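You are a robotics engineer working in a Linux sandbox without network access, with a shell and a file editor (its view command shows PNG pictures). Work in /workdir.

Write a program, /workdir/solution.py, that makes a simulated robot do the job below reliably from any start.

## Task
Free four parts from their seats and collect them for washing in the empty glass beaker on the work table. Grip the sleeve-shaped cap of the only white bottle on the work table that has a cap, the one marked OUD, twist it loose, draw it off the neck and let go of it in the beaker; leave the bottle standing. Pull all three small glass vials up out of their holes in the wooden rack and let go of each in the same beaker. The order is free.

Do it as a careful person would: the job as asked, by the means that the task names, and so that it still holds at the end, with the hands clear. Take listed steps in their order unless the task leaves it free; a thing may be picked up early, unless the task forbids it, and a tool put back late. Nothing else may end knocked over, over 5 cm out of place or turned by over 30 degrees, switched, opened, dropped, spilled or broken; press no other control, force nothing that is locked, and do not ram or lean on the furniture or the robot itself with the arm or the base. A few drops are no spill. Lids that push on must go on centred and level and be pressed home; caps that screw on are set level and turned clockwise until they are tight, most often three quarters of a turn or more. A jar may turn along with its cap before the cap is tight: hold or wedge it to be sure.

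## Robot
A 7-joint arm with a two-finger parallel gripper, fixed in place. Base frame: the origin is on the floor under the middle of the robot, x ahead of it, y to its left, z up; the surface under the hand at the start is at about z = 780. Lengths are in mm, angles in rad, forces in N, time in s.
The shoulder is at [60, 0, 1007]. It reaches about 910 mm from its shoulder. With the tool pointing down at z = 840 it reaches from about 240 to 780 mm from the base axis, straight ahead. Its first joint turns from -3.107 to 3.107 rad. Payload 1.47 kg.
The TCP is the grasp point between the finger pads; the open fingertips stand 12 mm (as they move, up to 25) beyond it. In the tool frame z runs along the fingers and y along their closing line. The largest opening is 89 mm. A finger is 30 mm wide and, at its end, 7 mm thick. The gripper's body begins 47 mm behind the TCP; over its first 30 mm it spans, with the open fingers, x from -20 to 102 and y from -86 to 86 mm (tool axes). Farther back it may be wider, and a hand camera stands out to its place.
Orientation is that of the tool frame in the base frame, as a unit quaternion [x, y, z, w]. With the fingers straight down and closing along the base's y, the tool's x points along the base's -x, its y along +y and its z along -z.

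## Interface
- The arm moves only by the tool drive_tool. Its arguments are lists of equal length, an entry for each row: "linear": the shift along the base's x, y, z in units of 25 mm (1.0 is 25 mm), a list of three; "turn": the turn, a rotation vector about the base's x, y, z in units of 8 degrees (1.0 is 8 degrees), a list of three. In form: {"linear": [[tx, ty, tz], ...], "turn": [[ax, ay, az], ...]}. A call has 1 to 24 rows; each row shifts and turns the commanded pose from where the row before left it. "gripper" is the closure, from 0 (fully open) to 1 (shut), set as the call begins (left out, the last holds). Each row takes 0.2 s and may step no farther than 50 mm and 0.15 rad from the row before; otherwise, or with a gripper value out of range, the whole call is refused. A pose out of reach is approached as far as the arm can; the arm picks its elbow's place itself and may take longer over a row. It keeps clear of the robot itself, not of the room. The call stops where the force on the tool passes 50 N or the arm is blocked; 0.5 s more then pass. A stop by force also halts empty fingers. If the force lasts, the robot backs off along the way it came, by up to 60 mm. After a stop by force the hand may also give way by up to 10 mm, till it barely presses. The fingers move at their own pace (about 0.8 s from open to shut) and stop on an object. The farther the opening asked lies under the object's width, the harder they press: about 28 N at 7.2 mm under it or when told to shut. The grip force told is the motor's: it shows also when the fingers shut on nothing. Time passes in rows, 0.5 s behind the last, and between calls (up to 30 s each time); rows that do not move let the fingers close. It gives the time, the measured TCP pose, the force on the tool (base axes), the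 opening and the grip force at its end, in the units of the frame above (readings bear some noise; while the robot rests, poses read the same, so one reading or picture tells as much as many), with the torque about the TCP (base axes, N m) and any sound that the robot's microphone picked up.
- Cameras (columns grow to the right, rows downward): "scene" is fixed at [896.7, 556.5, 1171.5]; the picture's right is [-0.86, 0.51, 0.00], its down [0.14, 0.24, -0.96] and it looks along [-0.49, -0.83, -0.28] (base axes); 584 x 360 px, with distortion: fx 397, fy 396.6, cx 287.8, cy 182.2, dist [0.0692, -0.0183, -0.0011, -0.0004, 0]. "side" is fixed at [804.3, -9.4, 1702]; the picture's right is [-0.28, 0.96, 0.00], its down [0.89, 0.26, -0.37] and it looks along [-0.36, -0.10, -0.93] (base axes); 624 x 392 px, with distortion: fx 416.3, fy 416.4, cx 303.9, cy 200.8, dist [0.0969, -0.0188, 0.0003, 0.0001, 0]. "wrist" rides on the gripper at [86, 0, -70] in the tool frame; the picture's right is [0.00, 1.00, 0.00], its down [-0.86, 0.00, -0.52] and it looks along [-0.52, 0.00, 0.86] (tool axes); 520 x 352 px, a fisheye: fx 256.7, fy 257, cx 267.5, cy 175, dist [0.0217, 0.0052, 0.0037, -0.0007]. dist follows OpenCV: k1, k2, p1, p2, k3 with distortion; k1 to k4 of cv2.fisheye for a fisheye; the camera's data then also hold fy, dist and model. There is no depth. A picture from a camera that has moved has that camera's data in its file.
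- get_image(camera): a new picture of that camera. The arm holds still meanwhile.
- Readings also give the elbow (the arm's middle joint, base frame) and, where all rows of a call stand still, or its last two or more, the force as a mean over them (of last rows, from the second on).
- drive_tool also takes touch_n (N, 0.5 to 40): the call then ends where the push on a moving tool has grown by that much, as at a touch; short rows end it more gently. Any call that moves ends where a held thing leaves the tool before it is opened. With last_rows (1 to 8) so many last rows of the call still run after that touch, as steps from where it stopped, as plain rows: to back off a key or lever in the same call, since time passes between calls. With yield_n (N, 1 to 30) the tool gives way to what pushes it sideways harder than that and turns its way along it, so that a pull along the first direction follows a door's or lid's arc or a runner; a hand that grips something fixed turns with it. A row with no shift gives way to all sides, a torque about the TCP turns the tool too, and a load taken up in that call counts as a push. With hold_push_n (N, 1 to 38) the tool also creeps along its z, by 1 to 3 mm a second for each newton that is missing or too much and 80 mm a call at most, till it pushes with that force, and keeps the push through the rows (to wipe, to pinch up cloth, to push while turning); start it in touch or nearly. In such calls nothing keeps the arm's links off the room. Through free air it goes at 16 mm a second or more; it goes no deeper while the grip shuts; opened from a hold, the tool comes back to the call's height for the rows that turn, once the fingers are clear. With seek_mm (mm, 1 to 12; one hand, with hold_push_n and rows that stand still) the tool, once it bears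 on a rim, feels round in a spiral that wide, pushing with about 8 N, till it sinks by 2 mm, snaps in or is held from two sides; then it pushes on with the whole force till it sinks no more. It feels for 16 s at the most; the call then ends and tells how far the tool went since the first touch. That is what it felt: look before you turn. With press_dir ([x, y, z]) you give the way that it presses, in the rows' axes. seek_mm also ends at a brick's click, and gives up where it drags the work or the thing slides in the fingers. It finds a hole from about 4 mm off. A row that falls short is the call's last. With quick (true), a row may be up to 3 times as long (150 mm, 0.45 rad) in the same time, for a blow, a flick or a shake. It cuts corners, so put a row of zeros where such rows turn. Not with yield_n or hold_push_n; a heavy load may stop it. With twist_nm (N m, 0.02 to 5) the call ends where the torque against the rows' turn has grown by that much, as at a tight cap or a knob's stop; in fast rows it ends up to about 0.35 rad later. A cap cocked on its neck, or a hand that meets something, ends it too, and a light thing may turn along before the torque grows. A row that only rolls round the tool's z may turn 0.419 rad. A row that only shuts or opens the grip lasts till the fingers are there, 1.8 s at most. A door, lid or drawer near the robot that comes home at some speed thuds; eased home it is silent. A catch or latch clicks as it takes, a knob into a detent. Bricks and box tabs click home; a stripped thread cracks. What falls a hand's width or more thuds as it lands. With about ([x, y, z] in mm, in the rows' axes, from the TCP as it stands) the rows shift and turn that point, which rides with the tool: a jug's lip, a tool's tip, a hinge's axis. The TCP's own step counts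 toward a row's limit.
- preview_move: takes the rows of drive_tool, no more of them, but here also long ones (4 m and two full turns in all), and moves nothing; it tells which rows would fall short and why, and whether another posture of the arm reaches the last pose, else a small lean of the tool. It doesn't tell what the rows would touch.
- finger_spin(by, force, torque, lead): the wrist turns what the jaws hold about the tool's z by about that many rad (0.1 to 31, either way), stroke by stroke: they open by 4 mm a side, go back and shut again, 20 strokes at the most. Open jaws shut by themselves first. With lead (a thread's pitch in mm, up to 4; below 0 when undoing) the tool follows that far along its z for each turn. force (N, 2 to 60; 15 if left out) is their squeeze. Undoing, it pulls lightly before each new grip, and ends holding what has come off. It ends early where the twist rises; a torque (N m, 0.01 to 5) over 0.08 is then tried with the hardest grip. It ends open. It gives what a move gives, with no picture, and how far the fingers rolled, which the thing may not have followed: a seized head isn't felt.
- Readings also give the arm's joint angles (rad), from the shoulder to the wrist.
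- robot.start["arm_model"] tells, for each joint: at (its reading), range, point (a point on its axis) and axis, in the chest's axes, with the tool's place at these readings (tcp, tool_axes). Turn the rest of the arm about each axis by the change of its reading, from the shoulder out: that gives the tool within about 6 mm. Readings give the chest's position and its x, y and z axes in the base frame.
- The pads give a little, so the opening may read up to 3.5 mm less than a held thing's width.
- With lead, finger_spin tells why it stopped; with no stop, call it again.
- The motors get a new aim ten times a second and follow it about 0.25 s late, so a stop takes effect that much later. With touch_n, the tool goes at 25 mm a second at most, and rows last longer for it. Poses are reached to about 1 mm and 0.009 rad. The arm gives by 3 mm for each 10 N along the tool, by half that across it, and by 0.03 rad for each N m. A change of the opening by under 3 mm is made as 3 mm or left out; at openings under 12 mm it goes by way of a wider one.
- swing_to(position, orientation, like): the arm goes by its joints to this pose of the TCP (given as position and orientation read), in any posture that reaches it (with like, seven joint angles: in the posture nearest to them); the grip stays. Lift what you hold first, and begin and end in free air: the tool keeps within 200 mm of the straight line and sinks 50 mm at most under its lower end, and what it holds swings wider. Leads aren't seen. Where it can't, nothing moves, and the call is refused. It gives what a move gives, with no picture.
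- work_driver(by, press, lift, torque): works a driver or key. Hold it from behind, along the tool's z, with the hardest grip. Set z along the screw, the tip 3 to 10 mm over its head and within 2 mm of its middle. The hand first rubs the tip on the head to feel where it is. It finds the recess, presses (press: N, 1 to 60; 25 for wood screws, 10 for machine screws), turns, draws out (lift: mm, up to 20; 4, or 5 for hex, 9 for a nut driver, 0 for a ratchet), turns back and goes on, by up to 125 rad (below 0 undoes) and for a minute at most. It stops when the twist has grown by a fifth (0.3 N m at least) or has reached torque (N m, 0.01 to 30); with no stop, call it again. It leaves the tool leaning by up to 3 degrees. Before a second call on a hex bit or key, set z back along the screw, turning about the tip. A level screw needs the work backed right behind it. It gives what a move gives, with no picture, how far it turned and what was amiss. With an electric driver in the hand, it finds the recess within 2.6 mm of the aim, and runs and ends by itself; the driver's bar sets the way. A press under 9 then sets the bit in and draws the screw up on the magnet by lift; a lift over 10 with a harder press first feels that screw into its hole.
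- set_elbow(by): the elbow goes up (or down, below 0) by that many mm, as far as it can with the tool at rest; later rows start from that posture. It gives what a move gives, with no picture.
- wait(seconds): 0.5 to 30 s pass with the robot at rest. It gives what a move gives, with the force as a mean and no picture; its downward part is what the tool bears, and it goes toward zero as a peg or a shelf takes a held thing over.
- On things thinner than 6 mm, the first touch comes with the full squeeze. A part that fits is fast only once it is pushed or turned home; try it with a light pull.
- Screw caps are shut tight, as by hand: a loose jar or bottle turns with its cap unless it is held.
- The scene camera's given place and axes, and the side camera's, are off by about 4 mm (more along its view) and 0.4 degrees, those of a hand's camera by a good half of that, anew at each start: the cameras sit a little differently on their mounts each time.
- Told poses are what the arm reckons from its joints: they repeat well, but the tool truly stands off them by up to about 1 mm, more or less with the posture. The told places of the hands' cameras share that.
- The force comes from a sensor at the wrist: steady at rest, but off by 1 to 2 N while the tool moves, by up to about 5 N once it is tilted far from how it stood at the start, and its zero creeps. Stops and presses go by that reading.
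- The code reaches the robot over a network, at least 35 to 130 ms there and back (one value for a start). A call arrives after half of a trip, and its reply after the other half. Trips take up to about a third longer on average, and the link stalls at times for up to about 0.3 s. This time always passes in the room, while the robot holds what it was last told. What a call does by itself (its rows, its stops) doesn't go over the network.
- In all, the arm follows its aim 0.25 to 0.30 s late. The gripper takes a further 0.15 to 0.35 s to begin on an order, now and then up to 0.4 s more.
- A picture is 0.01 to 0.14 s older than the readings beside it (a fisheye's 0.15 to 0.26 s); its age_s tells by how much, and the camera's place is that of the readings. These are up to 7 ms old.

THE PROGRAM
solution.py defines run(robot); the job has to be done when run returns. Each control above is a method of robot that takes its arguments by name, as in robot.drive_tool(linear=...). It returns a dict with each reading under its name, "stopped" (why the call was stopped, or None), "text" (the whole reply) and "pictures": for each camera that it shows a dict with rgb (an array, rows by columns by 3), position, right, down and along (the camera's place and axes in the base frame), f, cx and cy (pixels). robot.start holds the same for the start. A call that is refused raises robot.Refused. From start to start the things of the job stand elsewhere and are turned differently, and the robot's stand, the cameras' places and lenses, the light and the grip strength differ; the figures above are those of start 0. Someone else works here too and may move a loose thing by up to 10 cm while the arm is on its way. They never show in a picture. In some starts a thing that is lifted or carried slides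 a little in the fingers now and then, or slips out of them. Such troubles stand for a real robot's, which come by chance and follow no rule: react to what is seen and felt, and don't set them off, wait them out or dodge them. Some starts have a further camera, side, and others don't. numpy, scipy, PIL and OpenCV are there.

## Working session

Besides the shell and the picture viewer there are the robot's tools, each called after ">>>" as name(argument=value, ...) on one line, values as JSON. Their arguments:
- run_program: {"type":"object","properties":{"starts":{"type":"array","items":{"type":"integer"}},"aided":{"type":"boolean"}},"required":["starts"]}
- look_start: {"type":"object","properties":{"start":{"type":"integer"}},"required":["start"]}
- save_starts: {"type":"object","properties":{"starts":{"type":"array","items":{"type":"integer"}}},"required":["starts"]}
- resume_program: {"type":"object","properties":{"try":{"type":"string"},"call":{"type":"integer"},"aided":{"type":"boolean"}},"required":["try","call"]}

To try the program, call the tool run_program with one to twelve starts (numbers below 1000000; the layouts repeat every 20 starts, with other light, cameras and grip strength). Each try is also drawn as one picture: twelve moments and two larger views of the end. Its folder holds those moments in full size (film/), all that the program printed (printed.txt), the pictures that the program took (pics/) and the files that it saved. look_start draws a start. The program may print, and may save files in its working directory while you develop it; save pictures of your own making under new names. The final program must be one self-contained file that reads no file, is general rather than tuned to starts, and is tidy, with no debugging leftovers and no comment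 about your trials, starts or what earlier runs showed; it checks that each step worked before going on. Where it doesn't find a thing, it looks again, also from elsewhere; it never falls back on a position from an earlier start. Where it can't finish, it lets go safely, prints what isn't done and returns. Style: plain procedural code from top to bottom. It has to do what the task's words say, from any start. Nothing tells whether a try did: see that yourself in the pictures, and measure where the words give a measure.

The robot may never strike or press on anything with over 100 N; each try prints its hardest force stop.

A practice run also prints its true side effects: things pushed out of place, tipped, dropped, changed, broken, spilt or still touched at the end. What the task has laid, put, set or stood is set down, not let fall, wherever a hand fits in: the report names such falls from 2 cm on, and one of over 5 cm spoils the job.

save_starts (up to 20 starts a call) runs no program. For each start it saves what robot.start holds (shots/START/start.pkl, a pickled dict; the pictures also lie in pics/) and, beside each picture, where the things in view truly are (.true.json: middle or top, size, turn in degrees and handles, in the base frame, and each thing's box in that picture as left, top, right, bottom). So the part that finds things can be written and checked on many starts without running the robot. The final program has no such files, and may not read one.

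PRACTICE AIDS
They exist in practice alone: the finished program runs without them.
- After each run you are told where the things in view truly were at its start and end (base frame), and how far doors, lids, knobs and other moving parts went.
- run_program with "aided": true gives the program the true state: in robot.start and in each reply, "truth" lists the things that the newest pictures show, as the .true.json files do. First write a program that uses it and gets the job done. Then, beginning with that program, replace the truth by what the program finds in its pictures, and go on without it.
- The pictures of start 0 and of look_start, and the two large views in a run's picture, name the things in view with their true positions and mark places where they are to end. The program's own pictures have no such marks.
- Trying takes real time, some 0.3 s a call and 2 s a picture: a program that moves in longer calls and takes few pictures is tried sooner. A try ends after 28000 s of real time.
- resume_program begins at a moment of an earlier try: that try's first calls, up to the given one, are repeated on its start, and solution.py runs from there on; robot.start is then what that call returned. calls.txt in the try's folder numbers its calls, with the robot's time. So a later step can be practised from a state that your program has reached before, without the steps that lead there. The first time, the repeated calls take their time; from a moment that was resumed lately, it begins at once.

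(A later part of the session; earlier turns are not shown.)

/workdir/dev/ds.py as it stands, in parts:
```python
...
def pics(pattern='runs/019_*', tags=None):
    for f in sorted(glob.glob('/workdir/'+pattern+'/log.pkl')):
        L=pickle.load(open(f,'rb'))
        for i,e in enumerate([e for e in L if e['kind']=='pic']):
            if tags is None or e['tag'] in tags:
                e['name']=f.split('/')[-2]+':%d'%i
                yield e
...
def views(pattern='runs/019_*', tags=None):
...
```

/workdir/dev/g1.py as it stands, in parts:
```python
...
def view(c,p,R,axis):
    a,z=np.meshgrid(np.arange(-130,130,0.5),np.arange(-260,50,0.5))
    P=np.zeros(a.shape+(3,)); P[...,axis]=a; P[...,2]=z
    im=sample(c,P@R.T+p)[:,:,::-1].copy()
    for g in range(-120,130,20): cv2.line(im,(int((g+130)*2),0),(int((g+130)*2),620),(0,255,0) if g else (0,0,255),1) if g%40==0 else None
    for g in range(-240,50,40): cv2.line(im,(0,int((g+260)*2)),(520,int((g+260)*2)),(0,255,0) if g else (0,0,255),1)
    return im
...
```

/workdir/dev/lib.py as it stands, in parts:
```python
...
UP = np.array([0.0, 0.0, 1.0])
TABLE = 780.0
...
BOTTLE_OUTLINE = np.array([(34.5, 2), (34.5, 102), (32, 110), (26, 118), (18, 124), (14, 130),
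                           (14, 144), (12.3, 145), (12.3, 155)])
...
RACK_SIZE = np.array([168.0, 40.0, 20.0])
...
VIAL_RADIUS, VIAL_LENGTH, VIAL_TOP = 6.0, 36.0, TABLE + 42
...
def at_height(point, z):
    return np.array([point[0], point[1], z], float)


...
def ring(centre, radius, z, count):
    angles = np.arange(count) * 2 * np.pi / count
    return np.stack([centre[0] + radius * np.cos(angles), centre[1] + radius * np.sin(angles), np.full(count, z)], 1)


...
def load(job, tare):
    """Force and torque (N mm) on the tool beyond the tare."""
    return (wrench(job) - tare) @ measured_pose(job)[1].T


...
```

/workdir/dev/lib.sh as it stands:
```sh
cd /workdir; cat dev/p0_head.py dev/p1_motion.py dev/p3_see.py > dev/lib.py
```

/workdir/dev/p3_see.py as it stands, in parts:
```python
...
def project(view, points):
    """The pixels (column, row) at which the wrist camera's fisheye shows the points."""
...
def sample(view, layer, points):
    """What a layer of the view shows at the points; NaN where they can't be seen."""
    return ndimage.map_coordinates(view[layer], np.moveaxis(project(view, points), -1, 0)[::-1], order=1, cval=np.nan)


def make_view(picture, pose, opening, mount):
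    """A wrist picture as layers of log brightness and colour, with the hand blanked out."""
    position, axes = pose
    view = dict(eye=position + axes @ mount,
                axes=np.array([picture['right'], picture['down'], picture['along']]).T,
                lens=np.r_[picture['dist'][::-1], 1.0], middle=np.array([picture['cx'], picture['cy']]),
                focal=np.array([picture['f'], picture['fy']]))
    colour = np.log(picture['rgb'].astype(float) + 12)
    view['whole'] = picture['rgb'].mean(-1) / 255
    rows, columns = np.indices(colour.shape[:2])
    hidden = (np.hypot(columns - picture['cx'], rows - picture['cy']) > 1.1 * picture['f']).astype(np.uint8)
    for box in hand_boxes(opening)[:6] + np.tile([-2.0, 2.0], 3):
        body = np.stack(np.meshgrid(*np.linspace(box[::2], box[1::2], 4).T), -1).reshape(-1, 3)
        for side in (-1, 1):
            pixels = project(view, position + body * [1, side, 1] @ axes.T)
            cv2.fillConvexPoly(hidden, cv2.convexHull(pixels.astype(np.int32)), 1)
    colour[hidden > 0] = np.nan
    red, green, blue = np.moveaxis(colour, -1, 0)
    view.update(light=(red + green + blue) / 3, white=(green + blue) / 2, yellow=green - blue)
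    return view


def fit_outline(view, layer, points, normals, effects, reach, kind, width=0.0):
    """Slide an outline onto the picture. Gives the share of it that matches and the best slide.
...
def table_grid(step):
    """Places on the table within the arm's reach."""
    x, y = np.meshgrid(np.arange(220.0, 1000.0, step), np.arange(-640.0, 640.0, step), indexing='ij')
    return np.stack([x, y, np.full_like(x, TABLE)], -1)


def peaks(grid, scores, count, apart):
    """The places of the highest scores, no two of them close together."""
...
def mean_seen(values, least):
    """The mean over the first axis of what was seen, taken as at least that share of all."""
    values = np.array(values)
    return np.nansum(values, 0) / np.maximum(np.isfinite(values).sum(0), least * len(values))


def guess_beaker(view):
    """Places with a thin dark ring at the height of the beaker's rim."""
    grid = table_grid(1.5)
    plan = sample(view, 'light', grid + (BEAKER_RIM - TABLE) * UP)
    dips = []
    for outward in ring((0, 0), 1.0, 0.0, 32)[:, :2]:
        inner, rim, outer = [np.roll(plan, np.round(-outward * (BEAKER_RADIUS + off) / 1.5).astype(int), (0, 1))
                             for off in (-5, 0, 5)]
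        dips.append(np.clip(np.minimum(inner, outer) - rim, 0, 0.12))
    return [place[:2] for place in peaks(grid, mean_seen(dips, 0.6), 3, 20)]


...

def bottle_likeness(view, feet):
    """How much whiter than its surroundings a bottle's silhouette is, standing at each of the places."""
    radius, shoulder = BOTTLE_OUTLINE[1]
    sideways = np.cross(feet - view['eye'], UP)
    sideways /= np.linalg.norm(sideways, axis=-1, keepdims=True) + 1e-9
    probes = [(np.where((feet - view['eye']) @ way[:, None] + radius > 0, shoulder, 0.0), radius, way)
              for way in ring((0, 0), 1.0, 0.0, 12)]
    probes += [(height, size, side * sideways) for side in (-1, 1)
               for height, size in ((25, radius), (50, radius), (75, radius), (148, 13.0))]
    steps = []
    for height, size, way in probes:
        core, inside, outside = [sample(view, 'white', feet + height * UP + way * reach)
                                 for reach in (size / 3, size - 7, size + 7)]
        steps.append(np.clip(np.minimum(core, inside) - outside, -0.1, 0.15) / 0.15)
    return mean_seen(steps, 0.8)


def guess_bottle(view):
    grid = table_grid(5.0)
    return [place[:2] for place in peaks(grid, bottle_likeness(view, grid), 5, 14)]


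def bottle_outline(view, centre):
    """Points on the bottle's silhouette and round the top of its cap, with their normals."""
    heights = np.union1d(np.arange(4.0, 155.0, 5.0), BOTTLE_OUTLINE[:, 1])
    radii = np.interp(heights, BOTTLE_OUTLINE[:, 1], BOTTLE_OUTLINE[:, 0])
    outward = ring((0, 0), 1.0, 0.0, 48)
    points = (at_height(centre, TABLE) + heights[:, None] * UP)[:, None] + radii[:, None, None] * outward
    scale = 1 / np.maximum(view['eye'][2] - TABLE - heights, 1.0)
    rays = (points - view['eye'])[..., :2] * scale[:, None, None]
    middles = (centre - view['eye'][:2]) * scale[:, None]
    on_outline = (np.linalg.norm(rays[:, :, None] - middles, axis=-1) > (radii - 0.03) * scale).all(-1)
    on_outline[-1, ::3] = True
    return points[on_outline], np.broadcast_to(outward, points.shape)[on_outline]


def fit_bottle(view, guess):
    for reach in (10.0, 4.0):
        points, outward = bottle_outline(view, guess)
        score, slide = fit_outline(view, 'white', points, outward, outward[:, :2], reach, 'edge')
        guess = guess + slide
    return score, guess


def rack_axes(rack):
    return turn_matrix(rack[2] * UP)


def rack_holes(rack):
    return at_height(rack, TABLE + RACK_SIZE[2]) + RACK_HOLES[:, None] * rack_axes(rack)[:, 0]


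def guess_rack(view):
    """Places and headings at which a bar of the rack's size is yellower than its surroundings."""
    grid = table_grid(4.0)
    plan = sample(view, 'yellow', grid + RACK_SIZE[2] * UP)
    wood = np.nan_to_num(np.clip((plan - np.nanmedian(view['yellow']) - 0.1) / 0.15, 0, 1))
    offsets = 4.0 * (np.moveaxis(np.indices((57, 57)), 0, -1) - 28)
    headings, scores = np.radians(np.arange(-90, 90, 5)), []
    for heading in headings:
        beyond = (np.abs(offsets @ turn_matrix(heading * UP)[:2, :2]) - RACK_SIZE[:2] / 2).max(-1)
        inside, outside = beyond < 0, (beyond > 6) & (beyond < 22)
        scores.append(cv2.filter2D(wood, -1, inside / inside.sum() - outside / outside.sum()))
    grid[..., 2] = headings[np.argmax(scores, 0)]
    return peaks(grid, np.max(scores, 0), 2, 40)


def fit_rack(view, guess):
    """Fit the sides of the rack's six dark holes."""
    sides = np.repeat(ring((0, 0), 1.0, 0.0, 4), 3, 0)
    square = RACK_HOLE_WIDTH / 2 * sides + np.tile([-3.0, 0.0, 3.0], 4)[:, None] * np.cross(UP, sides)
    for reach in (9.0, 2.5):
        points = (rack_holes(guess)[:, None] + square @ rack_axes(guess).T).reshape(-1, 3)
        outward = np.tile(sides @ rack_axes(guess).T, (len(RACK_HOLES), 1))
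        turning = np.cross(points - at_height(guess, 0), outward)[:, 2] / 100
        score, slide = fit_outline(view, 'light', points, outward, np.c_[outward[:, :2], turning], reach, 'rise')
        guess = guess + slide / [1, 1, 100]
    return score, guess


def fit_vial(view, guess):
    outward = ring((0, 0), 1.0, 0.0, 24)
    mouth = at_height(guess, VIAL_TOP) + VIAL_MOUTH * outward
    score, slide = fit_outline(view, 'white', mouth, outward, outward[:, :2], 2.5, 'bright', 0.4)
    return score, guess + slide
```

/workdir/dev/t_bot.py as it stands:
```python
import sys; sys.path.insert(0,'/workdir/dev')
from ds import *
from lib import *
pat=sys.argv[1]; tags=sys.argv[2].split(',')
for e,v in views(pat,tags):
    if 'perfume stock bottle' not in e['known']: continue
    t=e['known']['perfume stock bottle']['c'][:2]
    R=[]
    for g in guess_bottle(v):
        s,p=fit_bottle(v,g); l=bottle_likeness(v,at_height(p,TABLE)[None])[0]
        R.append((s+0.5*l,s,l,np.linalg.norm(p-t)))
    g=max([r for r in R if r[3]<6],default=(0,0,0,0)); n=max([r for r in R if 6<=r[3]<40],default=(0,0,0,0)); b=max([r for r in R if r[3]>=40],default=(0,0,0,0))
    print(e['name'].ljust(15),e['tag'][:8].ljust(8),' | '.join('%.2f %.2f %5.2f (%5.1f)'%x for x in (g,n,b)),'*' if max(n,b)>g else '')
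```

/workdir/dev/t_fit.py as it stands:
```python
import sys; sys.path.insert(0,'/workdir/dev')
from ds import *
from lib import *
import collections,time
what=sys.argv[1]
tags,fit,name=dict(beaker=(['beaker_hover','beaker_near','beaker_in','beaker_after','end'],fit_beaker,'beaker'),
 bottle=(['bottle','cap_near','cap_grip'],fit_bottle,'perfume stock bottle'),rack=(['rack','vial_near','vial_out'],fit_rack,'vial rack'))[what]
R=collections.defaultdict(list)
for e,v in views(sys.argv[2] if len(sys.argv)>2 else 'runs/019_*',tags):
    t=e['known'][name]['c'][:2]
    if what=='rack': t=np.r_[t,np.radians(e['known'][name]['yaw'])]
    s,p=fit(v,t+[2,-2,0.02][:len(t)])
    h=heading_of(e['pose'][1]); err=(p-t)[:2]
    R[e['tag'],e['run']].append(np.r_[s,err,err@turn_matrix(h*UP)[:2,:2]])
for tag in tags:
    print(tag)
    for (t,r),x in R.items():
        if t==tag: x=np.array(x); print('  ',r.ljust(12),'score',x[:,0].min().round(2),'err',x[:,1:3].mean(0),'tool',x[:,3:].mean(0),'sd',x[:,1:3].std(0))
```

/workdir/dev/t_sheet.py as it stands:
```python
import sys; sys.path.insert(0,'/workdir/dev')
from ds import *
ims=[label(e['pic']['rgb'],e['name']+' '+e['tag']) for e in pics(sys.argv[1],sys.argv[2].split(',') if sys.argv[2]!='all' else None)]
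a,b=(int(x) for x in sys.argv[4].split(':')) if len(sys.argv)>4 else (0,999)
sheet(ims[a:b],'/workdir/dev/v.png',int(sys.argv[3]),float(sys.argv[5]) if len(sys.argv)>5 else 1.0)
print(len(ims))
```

```bash
cd /workdir/dev && python3 -c "import scipy;print(scipy.__version__)" && python3 - <<'E'
s=open('p3_see.py').read()
a=s.index('def bottle_likeness('); b=s.index('def bottle_outline')
s=s[:a]+'''def bottle_likeness(view, feet):
    """How well the picture's edges run along the silhouette of a bottle that stands at each of the places."""
    (radius, shoulder), (cap_radius, top) = BOTTLE_OUTLINE[[1, -1]]
    sideways = np.cross(feet - view['eye'], UP)
    sideways /= np.linalg.norm(sideways, axis=-1, keepdims=True) + 1e-9
    strokes = [(height * UP + side * size * sideways, UP) for side in (-1, 1)
               for height, size in ((12, radius), (37, radius), (62, radius), (87, radius), (142, 13.5))]
    for way in ring((0, 0), 1.0, 0.0, 10):
        height = np.where((feet - view['eye']) @ way[:, None] + radius > 0, shoulder, 0.0)
        strokes += [(height * UP + radius * way, np.cross(UP, way)), (top * UP + cap_radius * way, np.cross(UP, way) / 3)]
    match = length = 0.0
    for offset, along in strokes:
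        stroke = (project(view, feet + offset + along) - project(view, feet + offset)) @ [1, 1j] + 1e-9
        match -= np.nan_to_num(sample(view, 'grain', feet + offset) * stroke.conj() ** 2).real / abs(stroke)
        length += abs(stroke)
    return match / length


def guess_bottle(view):
    grid = table_grid(4.0)
    return [place[:2] for place in peaks(grid, bottle_likeness(view, grid), 3, 14)]


'''+s[b:]
s=s.replace('''yellow=green - blue)
''','''yellow=green - blue)
    slope = sum(unit * ndimage.gaussian_filter(view['white'], 1.2, order, truncate=3.0)
                for unit, order in ((1, (0, 1)), (1j, (1, 0))))
    view['grain'] = slope ** 2 / (abs(slope) ** 2 + 0.008 ** 2)
''')
open('p3_see.py','w').write(s)
E
sh lib.sh
sed -i 's/s+0.5\*l/s+l/' t_bot.py
time OMP_NUM_THREADS=1 python3 t_bot.py 'runs/019_*' survey,bottle
```

```text
1.16.1
019_start1:1    survey   1.14 0.67  0.48 (  2.3) | 0.00 0.00  0.00 (  0.0) | 0.85 0.53  0.33 (386.6) 
019_start1:2    survey   1.54 0.76  0.77 (  1.2) | 0.00 0.00  0.00 (  0.0) | 1.01 0.45  0.56 (261.1) 
019_start1:3    survey   0.00 0.00  0.00 (  0.0) | 0.00 0.00  0.00 (  0.0) | 0.91 0.48  0.43 (347.7) *
019_start1:5    bottle   1.38 0.68  0.70 (  0.6) | 0.00 0.00  0.00 (  0.0) | 0.68 0.39  0.29 (194.7) 
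019_start1:6    bottle   1.40 0.70  0.70 (  0.7) | 0.00 0.00  0.00 (  0.0) | 0.69 0.46  0.23 (352.1) 
019_start10:1   survey   1.35 0.71  0.64 (  3.1) | 1.07 0.54  0.52 ( 16.8) | 0.00 0.00  0.00 (  0.0) 
019_start10:2   survey   1.35 0.83  0.52 (  2.5) | 1.03 0.44  0.59 ( 22.6) | 0.00 0.00  0.00 (  0.0) 
019_start10:3   survey   1.45 0.82  0.63 (  3.7) | 0.00 0.00  0.00 (  0.0) | 0.90 0.42  0.49 (118.1) 
019_start10:5   bottle   1.52 0.81  0.71 (  1.2) | 0.00 0.00  0.00 (  0.0) | 0.97 0.57  0.40 (289.6) 
019_start10:6   bottle   1.52 0.83  0.69 (  0.4) | 0.00 0.00  0.00 (  0.0) | 0.69 0.47  0.22 (153.6) 
019_start11:1   survey   1.01 0.57  0.44 (  1.4) | 0.00 0.00  0.00 (  0.0) | 1.00 0.50  0.51 (378.6) 
019_start11:2   survey   0.93 0.52  0.41 (  1.8) | 0.00 0.00  0.00 (  0.0) | 1.14 0.58  0.56 (383.1) *
019_start11:3   survey   1.52 0.72  0.80 (  0.5) | 0.00 0.00  0.00 (  0.0) | 0.86 0.45  0.42 (613.0) 
019_start11:5   bottle   1.31 0.62  0.69 (  1.0) | 0.00 0.00  0.00 (  0.0) | 0.70 0.37  0.34 (118.7) 
019_start11:6   bottle   1.26 0.62  0.65 (  1.5) | 0.00 0.00  0.00 (  0.0) | 0.64 0.40  0.24 (129.2) 
019_start13:1   survey   0.00 0.00  0.00 (  0.0) | 0.00 0.00  0.00 (  0.0) | 0.98 0.45  0.53 (194.0) *
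019_start13:2   survey   1.35 0.86  0.50 (  0.4) | 0.00 0.00  0.00 (  0.0) | 1.38 0.64  0.74 (199.2) *
019_start13:3   survey   0.00 0.00  0.00 (  0.0) | 0.00 0.00  0.00 (  0.0) | 0.90 0.51  0.39 (459.1) *
019_start13:5   bottle   1.23 0.67  0.56 (  0.2) | 0.00 0.00  0.00 (  0.0) | 1.00 0.42  0.58 (199.1) 
019_start13:6   bottle   1.22 0.68  0.54 (  0.6) | 0.00 0.00  0.00 (  0.0) | 0.76 0.41  0.34 (199.1) 
019_start2:1    survey   1.33 0.75  0.58 (  0.2) | 1.12 0.72  0.40 ( 14.3) | 1.21 0.61  0.60 (332.5) 
019_start2:2    survey   1.53 0.84  0.70 (  3.3) | 1.08 0.59  0.49 ( 16.6) | 0.00 0.00  0.00 (  0.0) 
019_start2:3    survey   1.34 0.72  0.62 (  1.2) | 0.00 0.00  0.00 (  0.0) | 0.88 0.48  0.39 (159.6) 
019_start2:5    bottle   1.55 0.78  0.77 (  0.5) | 0.00 0.00  0.00 (  0.0) | 0.63 0.34  0.30 (303.0) 
019_start2:6    bottle   1.34 0.72  0.63 (  0.5) | 0.00 0.00  0.00 (  0.0) | 1.05 0.47  0.59 (381.5) 
019_start3:1    survey   1.51 0.77  0.74 (  1.4) | 0.00 0.00  0.00 (  0.0) | 0.75 0.39  0.36 (379.0) 
019_start3:2    survey   1.45 0.82  0.62 (  2.8) | 0.00 0.00  0.00 (  0.0) | 1.04 0.49  0.55 (385.5) 
019_start3:3    survey   0.00 0.00  0.00 (  0.0) | 0.00 0.00  0.00 (  0.0) | 0.94 0.47  0.47 (181.4) *
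019_start3:5    bottle   1.30 0.65  0.65 (  0.2) | 0.00 0.00  0.00 (  0.0) | 0.59 0.45  0.14 (346.0) 
019_start3:6    bottle   1.33 0.69  0.64 (  1.2) | 0.00 0.00  0.00 (  0.0) | 0.50 0.36  0.13 (256.6) 
019_start4:1    survey   1.50 0.77  0.73 (  2.5) | 0.00 0.00  0.00 (  0.0) | 0.83 0.52  0.31 (388.7) 
019_start4:2    survey   1.48 0.82  0.65 (  3.2) | 0.00 0.00  0.00 (  0.0) | 0.83 0.54  0.29 (216.6) 
019_start4:3    survey   1.07 0.62  0.45 (  2.0) | 0.00 0.00  0.00 (  0.0) | 0.83 0.61  0.23 (513.3) 
019_start4:5    bottle   1.39 0.70  0.69 (  1.4) | 0.00 0.00  0.00 (  0.0) | 0.71 0.46  0.25 (341.4) 
019_start4:6    bottle   1.30 0.69  0.61 (  1.5) | 0.00 0.00  0.00 (  0.0) | 0.63 0.34  0.29 (206.2) 
019_start6:1    survey   1.48 0.74  0.74 (  5.9) | 0.00 0.00  0.00 (  0.0) | 0.93 0.52  0.41 (291.7) 
019_start6:2    survey   1.49 0.83  0.66 (  4.7) | 0.00 0.00  0.00 (  0.0) | 1.20 0.65  0.56 (289.5) 
019_start6:3    survey   0.00 0.00  0.00 (  0.0) | 1.56 0.82  0.74 (  6.9) | 0.91 0.46  0.45 (226.4) *
019_start6:5    bottle   1.58 0.81  0.77 (  1.8) | 0.00 0.00  0.00 (  0.0) | 0.71 0.37  0.34 (207.1) 
019_start6:6    bottle   1.49 0.72  0.76 (  2.5) | 0.00 0.00  0.00 (  0.0) | 0.60 0.44  0.16 (222.4) 
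019_start7:1    survey   1.43 0.76  0.67 (  2.0) | 0.00 0.00  0.00 (  0.0) | 0.93 0.50  0.43 (249.6) 
019_start7:2    survey   0.00 0.00  0.00 (  0.0) | 0.00 0.00  0.00 (  0.0) | 1.28 0.63  0.65 (258.5) *
019_start7:3    survey   1.19 0.66  0.53 (  4.5) | 0.00 0.00  0.00 (  0.0) | 1.05 0.63  0.42 (459.7) 
019_start7:5    bottle   1.32 0.66  0.66 (  0.6) | 0.00 0.00  0.00 (  0.0) | 0.79 0.47  0.32 (456.2) 
019_start7:6    bottle   1.23 0.66  0.57 (  0.5) | 0.00 0.00  0.00 (  0.0) | 0.80 0.45  0.35 (258.5) 
019_start9:1    survey   0.00 0.00  0.00 (  0.0) | 0.00 0.00  0.00 (  0.0) | 1.02 0.45  0.57 (162.4) *
019_start9:2    survey   1.48 0.78  0.70 (  1.4) | 0.00 0.00  0.00 (  0.0) | 1.21 0.57  0.64 (164.0) 
019_start9:3    survey   1.21 0.70  0.51 (  1.7) | 0.00 0.00  0.00 (  0.0) | 0.96 0.43  0.53 (161.1) 
019_start9:5    bottle   1.31 0.67  0.64 (  1.0) | 0.00 0.00  0.00 (  0.0) | 1.23 0.53  0.70 (165.4) 
019_start9:6    bottle   1.33 0.68  0.66 (  1.0) | 0.00 0.00  0.00 (  0.0) | 1.05 0.38  0.67 (165.0) /workdir/dev/lib.py:363: RuntimeWarning: invalid value encountered in divide
  view['grain'] = slope ** 2 / (abs(slope) ** 2 + 0.008 ** 2)

real	0m45.813s
user	0m44.607s
sys	0m1.140s
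```

```bash
cd /workdir/dev && python3 - <<'E'
s=open('p3_see.py').read()
s=s.replace('''    view.update(light=(red + green + blue) / 3, white=(green + blue) / 2, yellow=green - blue)
    slope = sum(unit * ndimage.gaussian_filter(view['white'], 1.2, order, truncate=3.0)
                for unit, order in ((1, (0, 1)), (1j, (1, 0))))
''','''    view.update(light=(red + green + blue) / 3, white=(green + blue) / 2, blue=blue,
                wood=np.clip((green - blue - np.nanmedian(green - blue) - 0.1) / 0.15, 0, 1))
    slope = sum(unit * np.nan_to_num(ndimage.gaussian_filter(view['white'], 1.2, order, truncate=3.0))
                for unit, order in ((1, (0, 1)), (1j, (1, 0))))
''')
s=s.replace('''    plan = sample(view, 'yellow', grid + RACK_SIZE[2] * UP)
    wood = np.nan_to_num(np.clip((plan - np.nanmedian(view['yellow']) - 0.1) / 0.15, 0, 1))
''','''    wood = np.nan_to_num(sample(view, 'wood', grid + RACK_SIZE[2] * UP))
''')
s=s.replace('''        guess = guess + slide / [1, 1, 100]
    return score, guess
''','''        guess = guess + slide / [1, 1, 100]
    ends = np.array([(x, y, 0.0) for x in (-1, 1) for y in (-1, 1)]) * RACK_SIZE / 2
    within, beyond = [sample(view, 'wood', rack_holes(guess).mean(0) + ends * [share, 0.7, 0] @ rack_axes(guess).T)
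                      for share in (0.93, 1.24)]
    return score * (0.5 + 0.5 * mean_seen(within - beyond, 0.25)), guess
''').replace('''"""Fit the sides of the rack's six dark holes."""''','''"""Fit the sides of the rack's six dark holes; the wood has to end where the rack does."""''')
open('p3_see.py','w').write(s)
E
sh lib.sh
cat > t_rack.py <<'E'
import sys; sys.path.insert(0,'/workdir/dev')
from ds import *
from lib import *
import collections
R=collections.defaultdict(list); V=collections.defaultdict(list)
first={}
for e in pics(sys.argv[1]):
    if 'vial rack' in e['known']: first.setdefault(e['name'].split(':')[0],e['known']['vial rack'])
for e,v in views(sys.argv[1],['survey','rack','vial_near','vial_out']):
    k=e['known'].get('vial rack',first[e['run']]); t=np.r_[k['c'][:2],np.radians(k['yaw'])]
    s,p=fit_rack(v,t+[2,-2,0.02]); sh=max(fit_rack(v,t+[d,0,0])[0] for d in (-26,26))
    fits=[fit_rack(v,g) for g in guess_rack(v)]
    good=max([f[0] for f in fits if np.linalg.norm(f[1][:2]-t[:2])<8],default=0); bad=max([f[0] for f in fits if np.linalg.norm(f[1][:2]-t[:2])>=8],default=0)
    R[e['tag']].append((s,sh,good,bad,np.linalg.norm(p[:2]-t[:2])))
    if e['tag'] in ('rack','vial_near'):
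        for h in rack_holes(p):
            tv=[x for x in e['known']['vials'] if np.linalg.norm(np.array(x['centre'])-at_height(h,804))<6]
            sv,pv=fit_vial(v,h[:2])
            disc=np.concatenate([ring(h,r,VIAL_TOP,12) for r in (3,5)]); wood=np.array([h+rack_axes(p)@[x,y,0] for x in (-5,0,5) for y in (-15,15)])
            b=np.nanmean(sample(v,'blue',disc))-np.nanmedian(sample(v,'blue',wood))
            V[e['tag'],bool(tv)].append((sv,b,np.linalg.norm(pv-tv[0]['centre'][:2]) if tv else 0,np.linalg.norm(h[:2]-tv[0]['centre'][:2]) if tv else 0))
for k,x in list(R.items())+list(V.items()):
    print(k,len(x)); print(np.nanpercentile(np.array(x),[0,5,20,50,95,100],axis=0).T)
E
OMP_NUM_THREADS=1 python3 t_rack.py 'runs/019_*' 2>&1 | grep -v Warn; python3 t_sheet.py 'runs/019_start[12]' rack,vial_near,vial_out 3 0:12
```

```text
  b=np.nanmean(sample(v,'blue',disc))-np.nanmedian(sample(v,'blue',wood))
  b=np.nanmean(sample(v,'blue',disc))-np.nanmedian(sample(v,'blue',wood))
survey 30
[[0.48 0.5  0.58 0.72 0.9  0.9 ]
 [0.22 0.25 0.28 0.33 0.4  0.42]
 [0.   0.22 0.56 0.72 0.9  0.9 ]
 [0.11 0.12 0.14 0.21 0.31 0.34]
 [0.3  0.71 1.16 2.44 4.4  5.68]]
rack 30
[[0.52 0.52 0.55 0.67 0.82 0.83]
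 [0.26 0.27 0.27 0.28 0.35 0.36]
 [0.52 0.52 0.55 0.67 0.82 0.83]
 [0.12 0.13 0.14 0.22 0.3  0.31]
 [0.26 0.42 0.59 0.9  3.19 3.45]]
vial_near 29
[[0.26 0.27 0.28 0.7  0.81 0.82]
 [0.27 0.28 0.31 0.33 0.39 0.4 ]
 [0.   0.   0.   0.61 0.79 0.8 ]
 [0.2  0.23 0.24 0.29 0.36 0.39]
 [0.14 0.2  0.31 0.5  1.74 2.18]]
vial_out 29
[[0.28 0.29 0.3  0.65 0.77 0.82]
 [0.27 0.28 0.29 0.3  0.34 0.36]
 [0.   0.   0.   0.63 0.77 0.82]
 [0.26 0.26 0.27 0.29 0.34 0.34]
 [0.04 0.09 0.26 0.42 1.95 2.15]]
('rack', True) 55
[[ 0.57  0.63  0.69  0.76  0.88  0.9 ]
 [-0.02  0.02  0.08  0.2   0.36  0.41]
 [ 0.26  0.29  0.43  0.8   2.12  3.53]
 [ 0.3   0.43  0.62  0.98  2.64  3.34]]
('rack', False) 125
[[ 0.17  0.21  0.28  0.31  0.37  0.89]
 [-1.29 -1.11 -0.98 -0.76 -0.48  0.1 ]
 [ 0.    0.    0.    0.    0.    0.  ]
 [ 0.    0.    0.    0.    0.    0.  ]]
('vial_near', True) 59
[[0.74 0.78 0.81 0.84 0.89 0.91]
 [0.05 0.08 0.12 0.23 0.45 0.46]
 [0.04 0.11 0.26 0.44 2.   2.2 ]
 [0.15 0.22 0.33 0.63 1.92 2.29]]
('vial_near', False) 115
[[ 0.    0.    0.    0.28  0.37  0.4 ]
 [-1.01 -0.97 -0.9  -0.76 -0.01  0.46]
 [ 0.    0.    0.    0.    0.    0.  ]
 [ 0.    0.    0.    0.    0.    0.  ]]
18
```

View /workdir/dev/v.png

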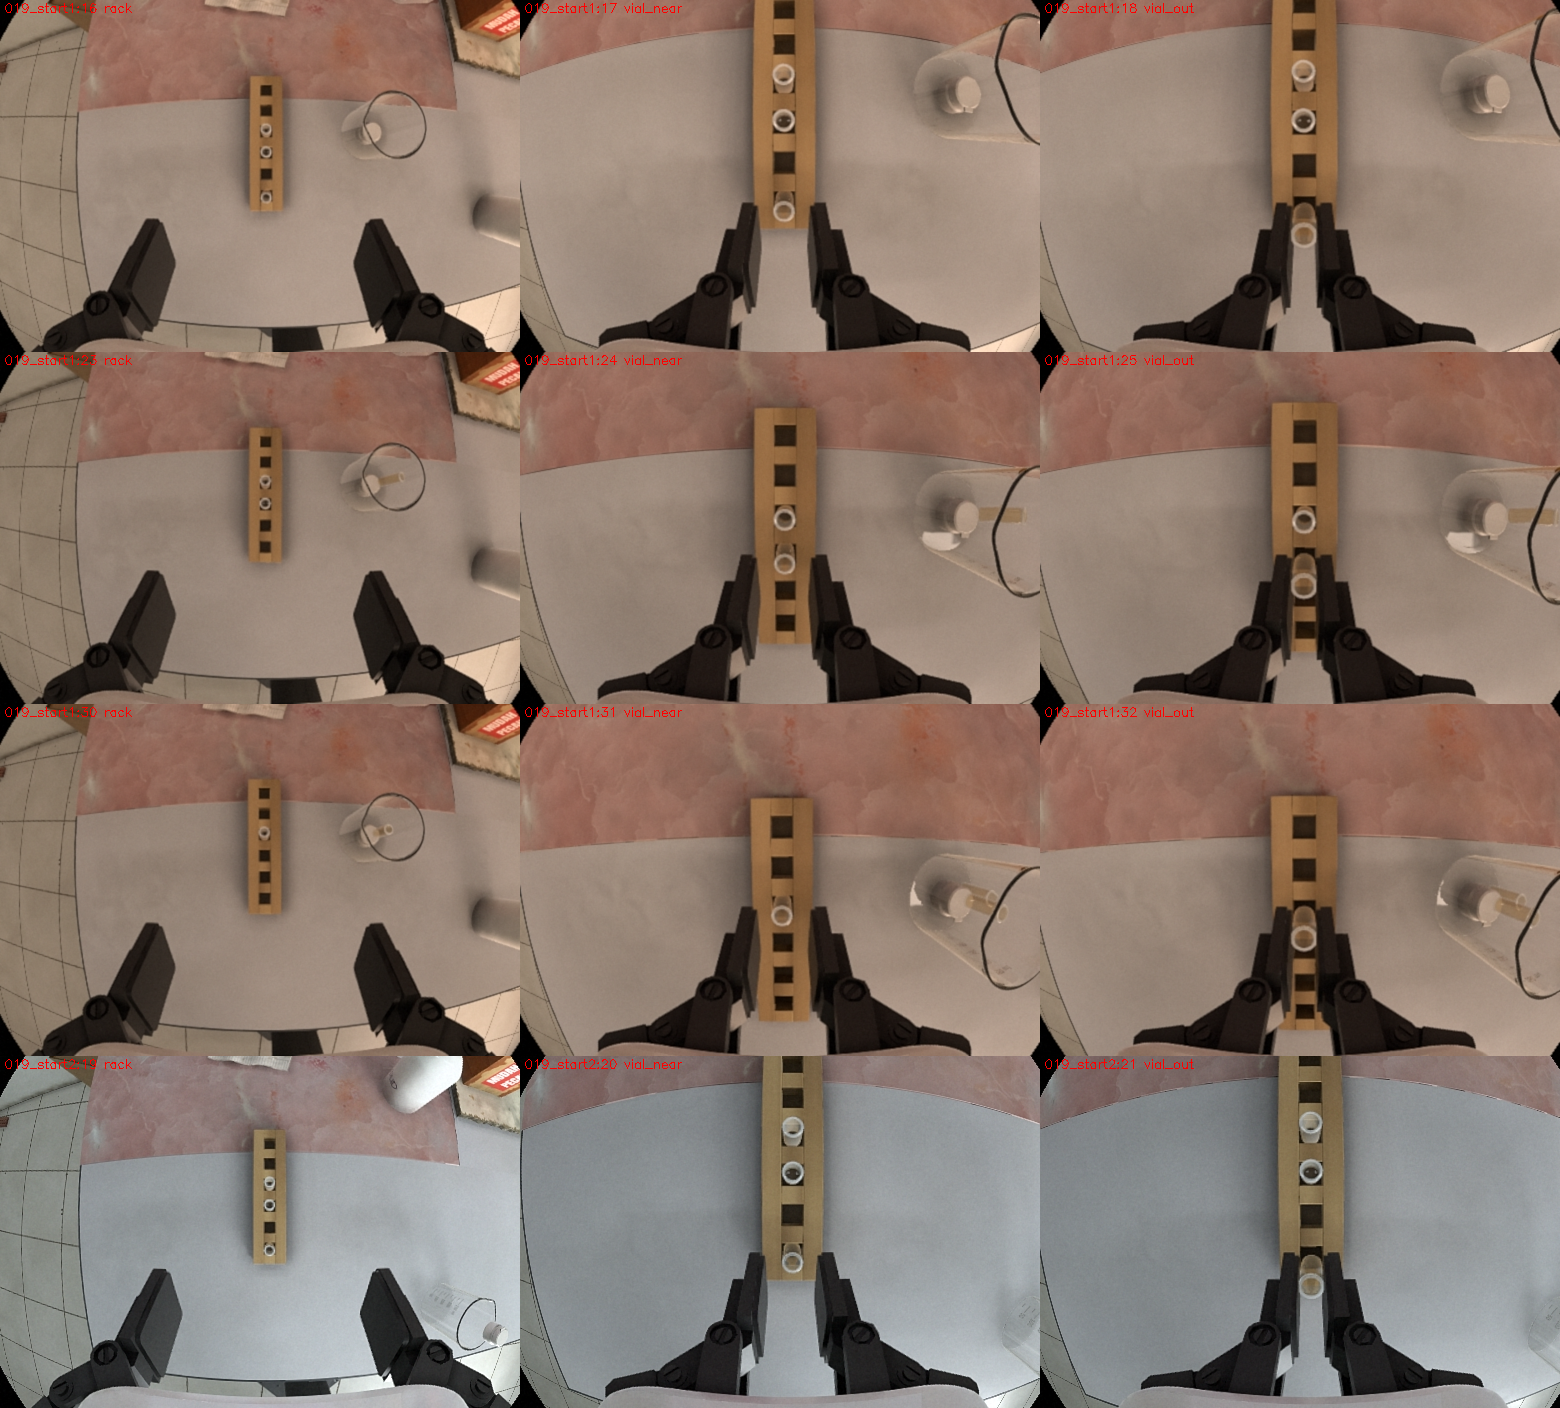

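```bash
cd /workdir/dev && python3 - <<'E'
s=open('p3_see.py').read()
s=s.replace('''    match = length = 0.0
    for offset, along in strokes:
        stroke = (project(view, feet + offset + along) - project(view, feet + offset)) @ [1, 1j] + 1e-9
        match -= np.nan_to_num(sample(view, 'grain', feet + offset) * stroke.conj() ** 2).real / abs(stroke)
        length += abs(stroke)
    return match / length
''','''    return stroke_match(view, feet, strokes)
''')
s=s.replace('''def guess_beaker(view):''','''def stroke_match(view, places, strokes):
    """For each place, how well the picture's edges run along the strokes, given as (offset, direction)."""
    match = seen = length = 0.0
    for offset, along in strokes:
        stroke = (project(view, places + offset + along) - project(view, places + offset)) @ [1, 1j] + 1e-9
        agreement = -(sample(view, 'grain', places + offset) * stroke.conj() ** 2).real / abs(stroke)
        match += np.nan_to_num(agreement)
        seen += abs(stroke) * np.isfinite(agreement)
        length += abs(stroke)
    return match / np.maximum(seen, 0.8 * length)


def guess_beaker(view):''')
s=s.replace('''        guess = guess + slide
    return score, guess


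def rack_axes''','''        guess = guess + slide
    return (score + bottle_likeness(view, at_height(guess, TABLE)[None])[0]) / 2, guess


def rack_axes''')
open('p3_see.py','w').write(s)
E
sh lib.sh; OMP_NUM_THREADS=1 python3 t_fit.py bottle
cat > t_b2.py <<'E'
import sys; sys.path.insert(0,'/workdir/dev')
from ds import *
from lib import *
import collections
R=collections.defaultdict(list)
for e,v in views('runs/019_*',['bottle','cap_near','cap_grip','rack']):
    t=e['known']['perfume stock bottle']['c'][:2]; bk=e['known']['beaker']['c'][:2]
    bad=[fit_bottle(v,t+r*np.array([np.cos(a),np.sin(a)])) for r in (20,40) for a in (0,1.6,3.1,4.7)]
    bad=max([s for s,p in bad if np.linalg.norm(p-t)>5],default=0)
    gb=0
    if e['tag']!='cap_grip': gb=max([s for s,p in (fit_bottle(v,g) for g in guess_bottle(v)) if np.linalg.norm(p-t)>9 and np.linalg.norm(p-bk)>45],default=0)
    R[e['tag']].append((fit_bottle(v,t)[0],bad,gb))
for k,x in R.items():
    print(k,len(x)); print(np.nanpercentile(np.array(x),[0,5,20,50,95,100],axis=0).T)
E
OMP_NUM_THREADS=1 python3 t_b2.py
python3 - <<'E'
import json,glob,numpy as np
for s in range(20):
    T={}
    for f in glob.glob('/workdir/shots/%d/pics/*.true.json'%s):
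        d=json.load(open(f)); d=d if isinstance(d,list) else d.get('things',d)
        for t in d: T[t['name']]=t
    if s==0: print({k:(v.get('size'),v.get('centre',v.get('top'))) for k,v in T.items()})
    c=lambda n:np.array(T[n].get('centre',T[n].get('top')))[:2]
    print(s,[(k[:10],int(np.linalg.norm(c(k)-c('beaker')))) for k in T if 'beaker' in T and 0<np.linalg.norm(c(k)-c('beaker'))<300 and 'vial' not in k and 'cap' not in k])
E
```

```text
bottle
   019_start1   score 0.69 err [-0.23  0.54] tool [-0.53  0.41] sd [0.31 0.12]
   019_start10  score 0.75 err [0.54 0.5 ] tool [0.62 0.48] sd [0.   0.42]
   019_start11  score 0.64 err [ 0.02 -0.54] tool [0.33 0.08] sd [0.94 0.42]
   019_start13  score 0.61 err [0.33 0.08] tool [0.27 0.35] sd [0.21 0.21]
   019_start2   score 0.67 err [-0.19 -0.44] tool [-0.18 -0.41] sd [0.1 0.1]
   019_start3   score 0.65 err [-0.29 -0.44] tool [ 0.04 -0.35] sd [0.   0.52]
   019_start4   score 0.65 err [0.96 0.08] tool [1.4  0.35] sd [0.42 1.04]
   019_start6   score 0.74 err [2.1  1.02] tool [1.36 1.12] sd [0.1 0.1]
   019_start7   score 0.61 err [0.4  0.12] tool [0.58 0.16] sd [0.06 0.46]
   019_start9   score 0.66 err [ 0.96 -0.33] tool [ 0.65 -0.02] sd [0.   0.21]
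cap_near
   019_start1   score 0.66 err [0.54 0.71] tool [-0.89 -0.08] sd [0. 0.]
   019_start10  score 0.69 err [-0.29  0.08] tool [-0.09 -0.29] sd [0. 0.]
   019_start11  score 0.5 err [ 0.79 -2.17] tool [2.25 0.52] sd [0. 0.]
   019_start13  score 0.64 err [0.54 0.29] tool [-0.57  0.24] sd [0. 0.]
   019_start2   score 0.76 err [-0.29 -0.12] tool [-0.08 -0.31] sd [0. 0.]
   019_start3   score 0.71 err [-0.29 -0.75] tool [ 0.76 -0.27] sd [0. 0.]
   019_start4   score 0.7 err [-0.08 -0.96] tool [0.95 0.15] sd [0. 0.]
   019_start6   score 0.74 err [1.58 0.5 ] tool [-0.03  1.66] sd [0. 0.]
   019_start7   score 0.66 err [-0.29  0.71] tool [-0.53 -0.55] sd [0. 0.]
   019_start9   score 0.7 err [0.79 0.04] tool [-0.48  0.63] sd [0. 0.]
cap_grip
   019_start1   score 0.54 err [0.12 0.64] tool [-0.66 -0.06] sd [0.34 0.2 ]
   019_start10  score 0.57 err [-0.19  0.24] tool [-0.26  0.04] sd [0.23 0.17]
   019_start11  score 0.45 err [-0.42 -1.39] tool [ 0.42 -0.09] sd [0.92 0.27]
   019_start13  score 0.57 err [-0.11  0.35] tool [-0.7  -0.03] sd [0.68 0.08]
   019_start2   score 0.64 err [-0.26 -0.15] tool [-0.11 -0.25] sd [0.44 0.28]
   019_start3   score 0.54 err [-0.83 -0.14] tool [-0.25 -0.27] sd [0.37 0.17]
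   019_start4   score 0.61 err [ 0.35 -0.35] tool [0.51 0.28] sd [0.15 0.47]
   019_start6   score 0.63 err [1.25 0.52] tool [0.13 1.2 ] sd [0.16 0.12]
   019_start7   score 0.57 err [-0.17  0.42] tool [-0.46 -0.22] sd [0.12 0.28]
   019_start9   score 0.45 err [1.15 0.83] tool [-1.06  0.8 ] sd [0.66 0.15]
bottle 20
[[0.6  0.61 0.64 0.67 0.77 0.79]
 [0.17 0.18 0.19 0.24 0.39 0.42]
 [0.24 0.25 0.28 0.34 0.49 0.53]]
cap_near 10
[[0.5  0.56 0.65 0.68 0.75 0.76]
 [0.18 0.2  0.23 0.26 0.34 0.35]
 [0.23 0.24 0.28 0.32 0.43 0.46]]
cap_grip 36
[[0.45 0.46 0.56 0.62 0.72 0.74]
 [0.17 0.18 0.21 0.27 0.38 0.42]
 [0.   0.   0.   0.   0.   0.  ]]
rack 30
[[0.01 0.02 0.16 0.39 0.51 0.53]
 [0.07 0.08 0.14 0.32 0.45 0.45]
 [0.   0.   0.07 0.29 0.36 0.4 ]]
{'perfume stock bottle': ([69.0, 69.0, 146.0], [578.0, -232.0, 853.0]), 'beaker': ([47.0, 47.0], [632.0, -55.0, 784.0]), 'glass vial': ([12.0, 12.0, 36.0], [727.0, 50.0, 804.0]), 'lab beaker': ([75.0, 71.0, 95.0], [634.0, -54.0, 827.0]), 'bottle cap': ([28.0, 28.0, 25.0], [578.0, -232.0, 922.0]), 'vial rack': ([168.0, 40.0, 20.0], [740.0, 50.0, 790.0])}
0 [('perfume st', 185), ('lab beaker', 2)]
1 [('perfume st', 265)]
2 [('lab beaker', 1)]
3 []
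4 [('perfume st', 216), ('lab beaker', 2)]
5 [('lab beaker', 2)]
6 [('perfume st', 290), ('lab beaker', 1)]
7 [('perfume st', 261), ('lab beaker', 2)]
8 [('perfume st', 108), ('lab beaker', 2)]
9 [('perfume st', 165)]
10 [('perfume st', 119), ('lab beaker', 2)]
11 [('lab beaker', 1)]
12 [('perfume st', 241)]
13 [('perfume st', 200), ('lab beaker', 2)]
14 []
15 [('perfume st', 172), ('lab beaker', 2)]
16 [('perfume st', 146)]
17 []
18 [('perfume st', 224)]
19 [('perfume st', 203), ('lab beaker', 2)]
```

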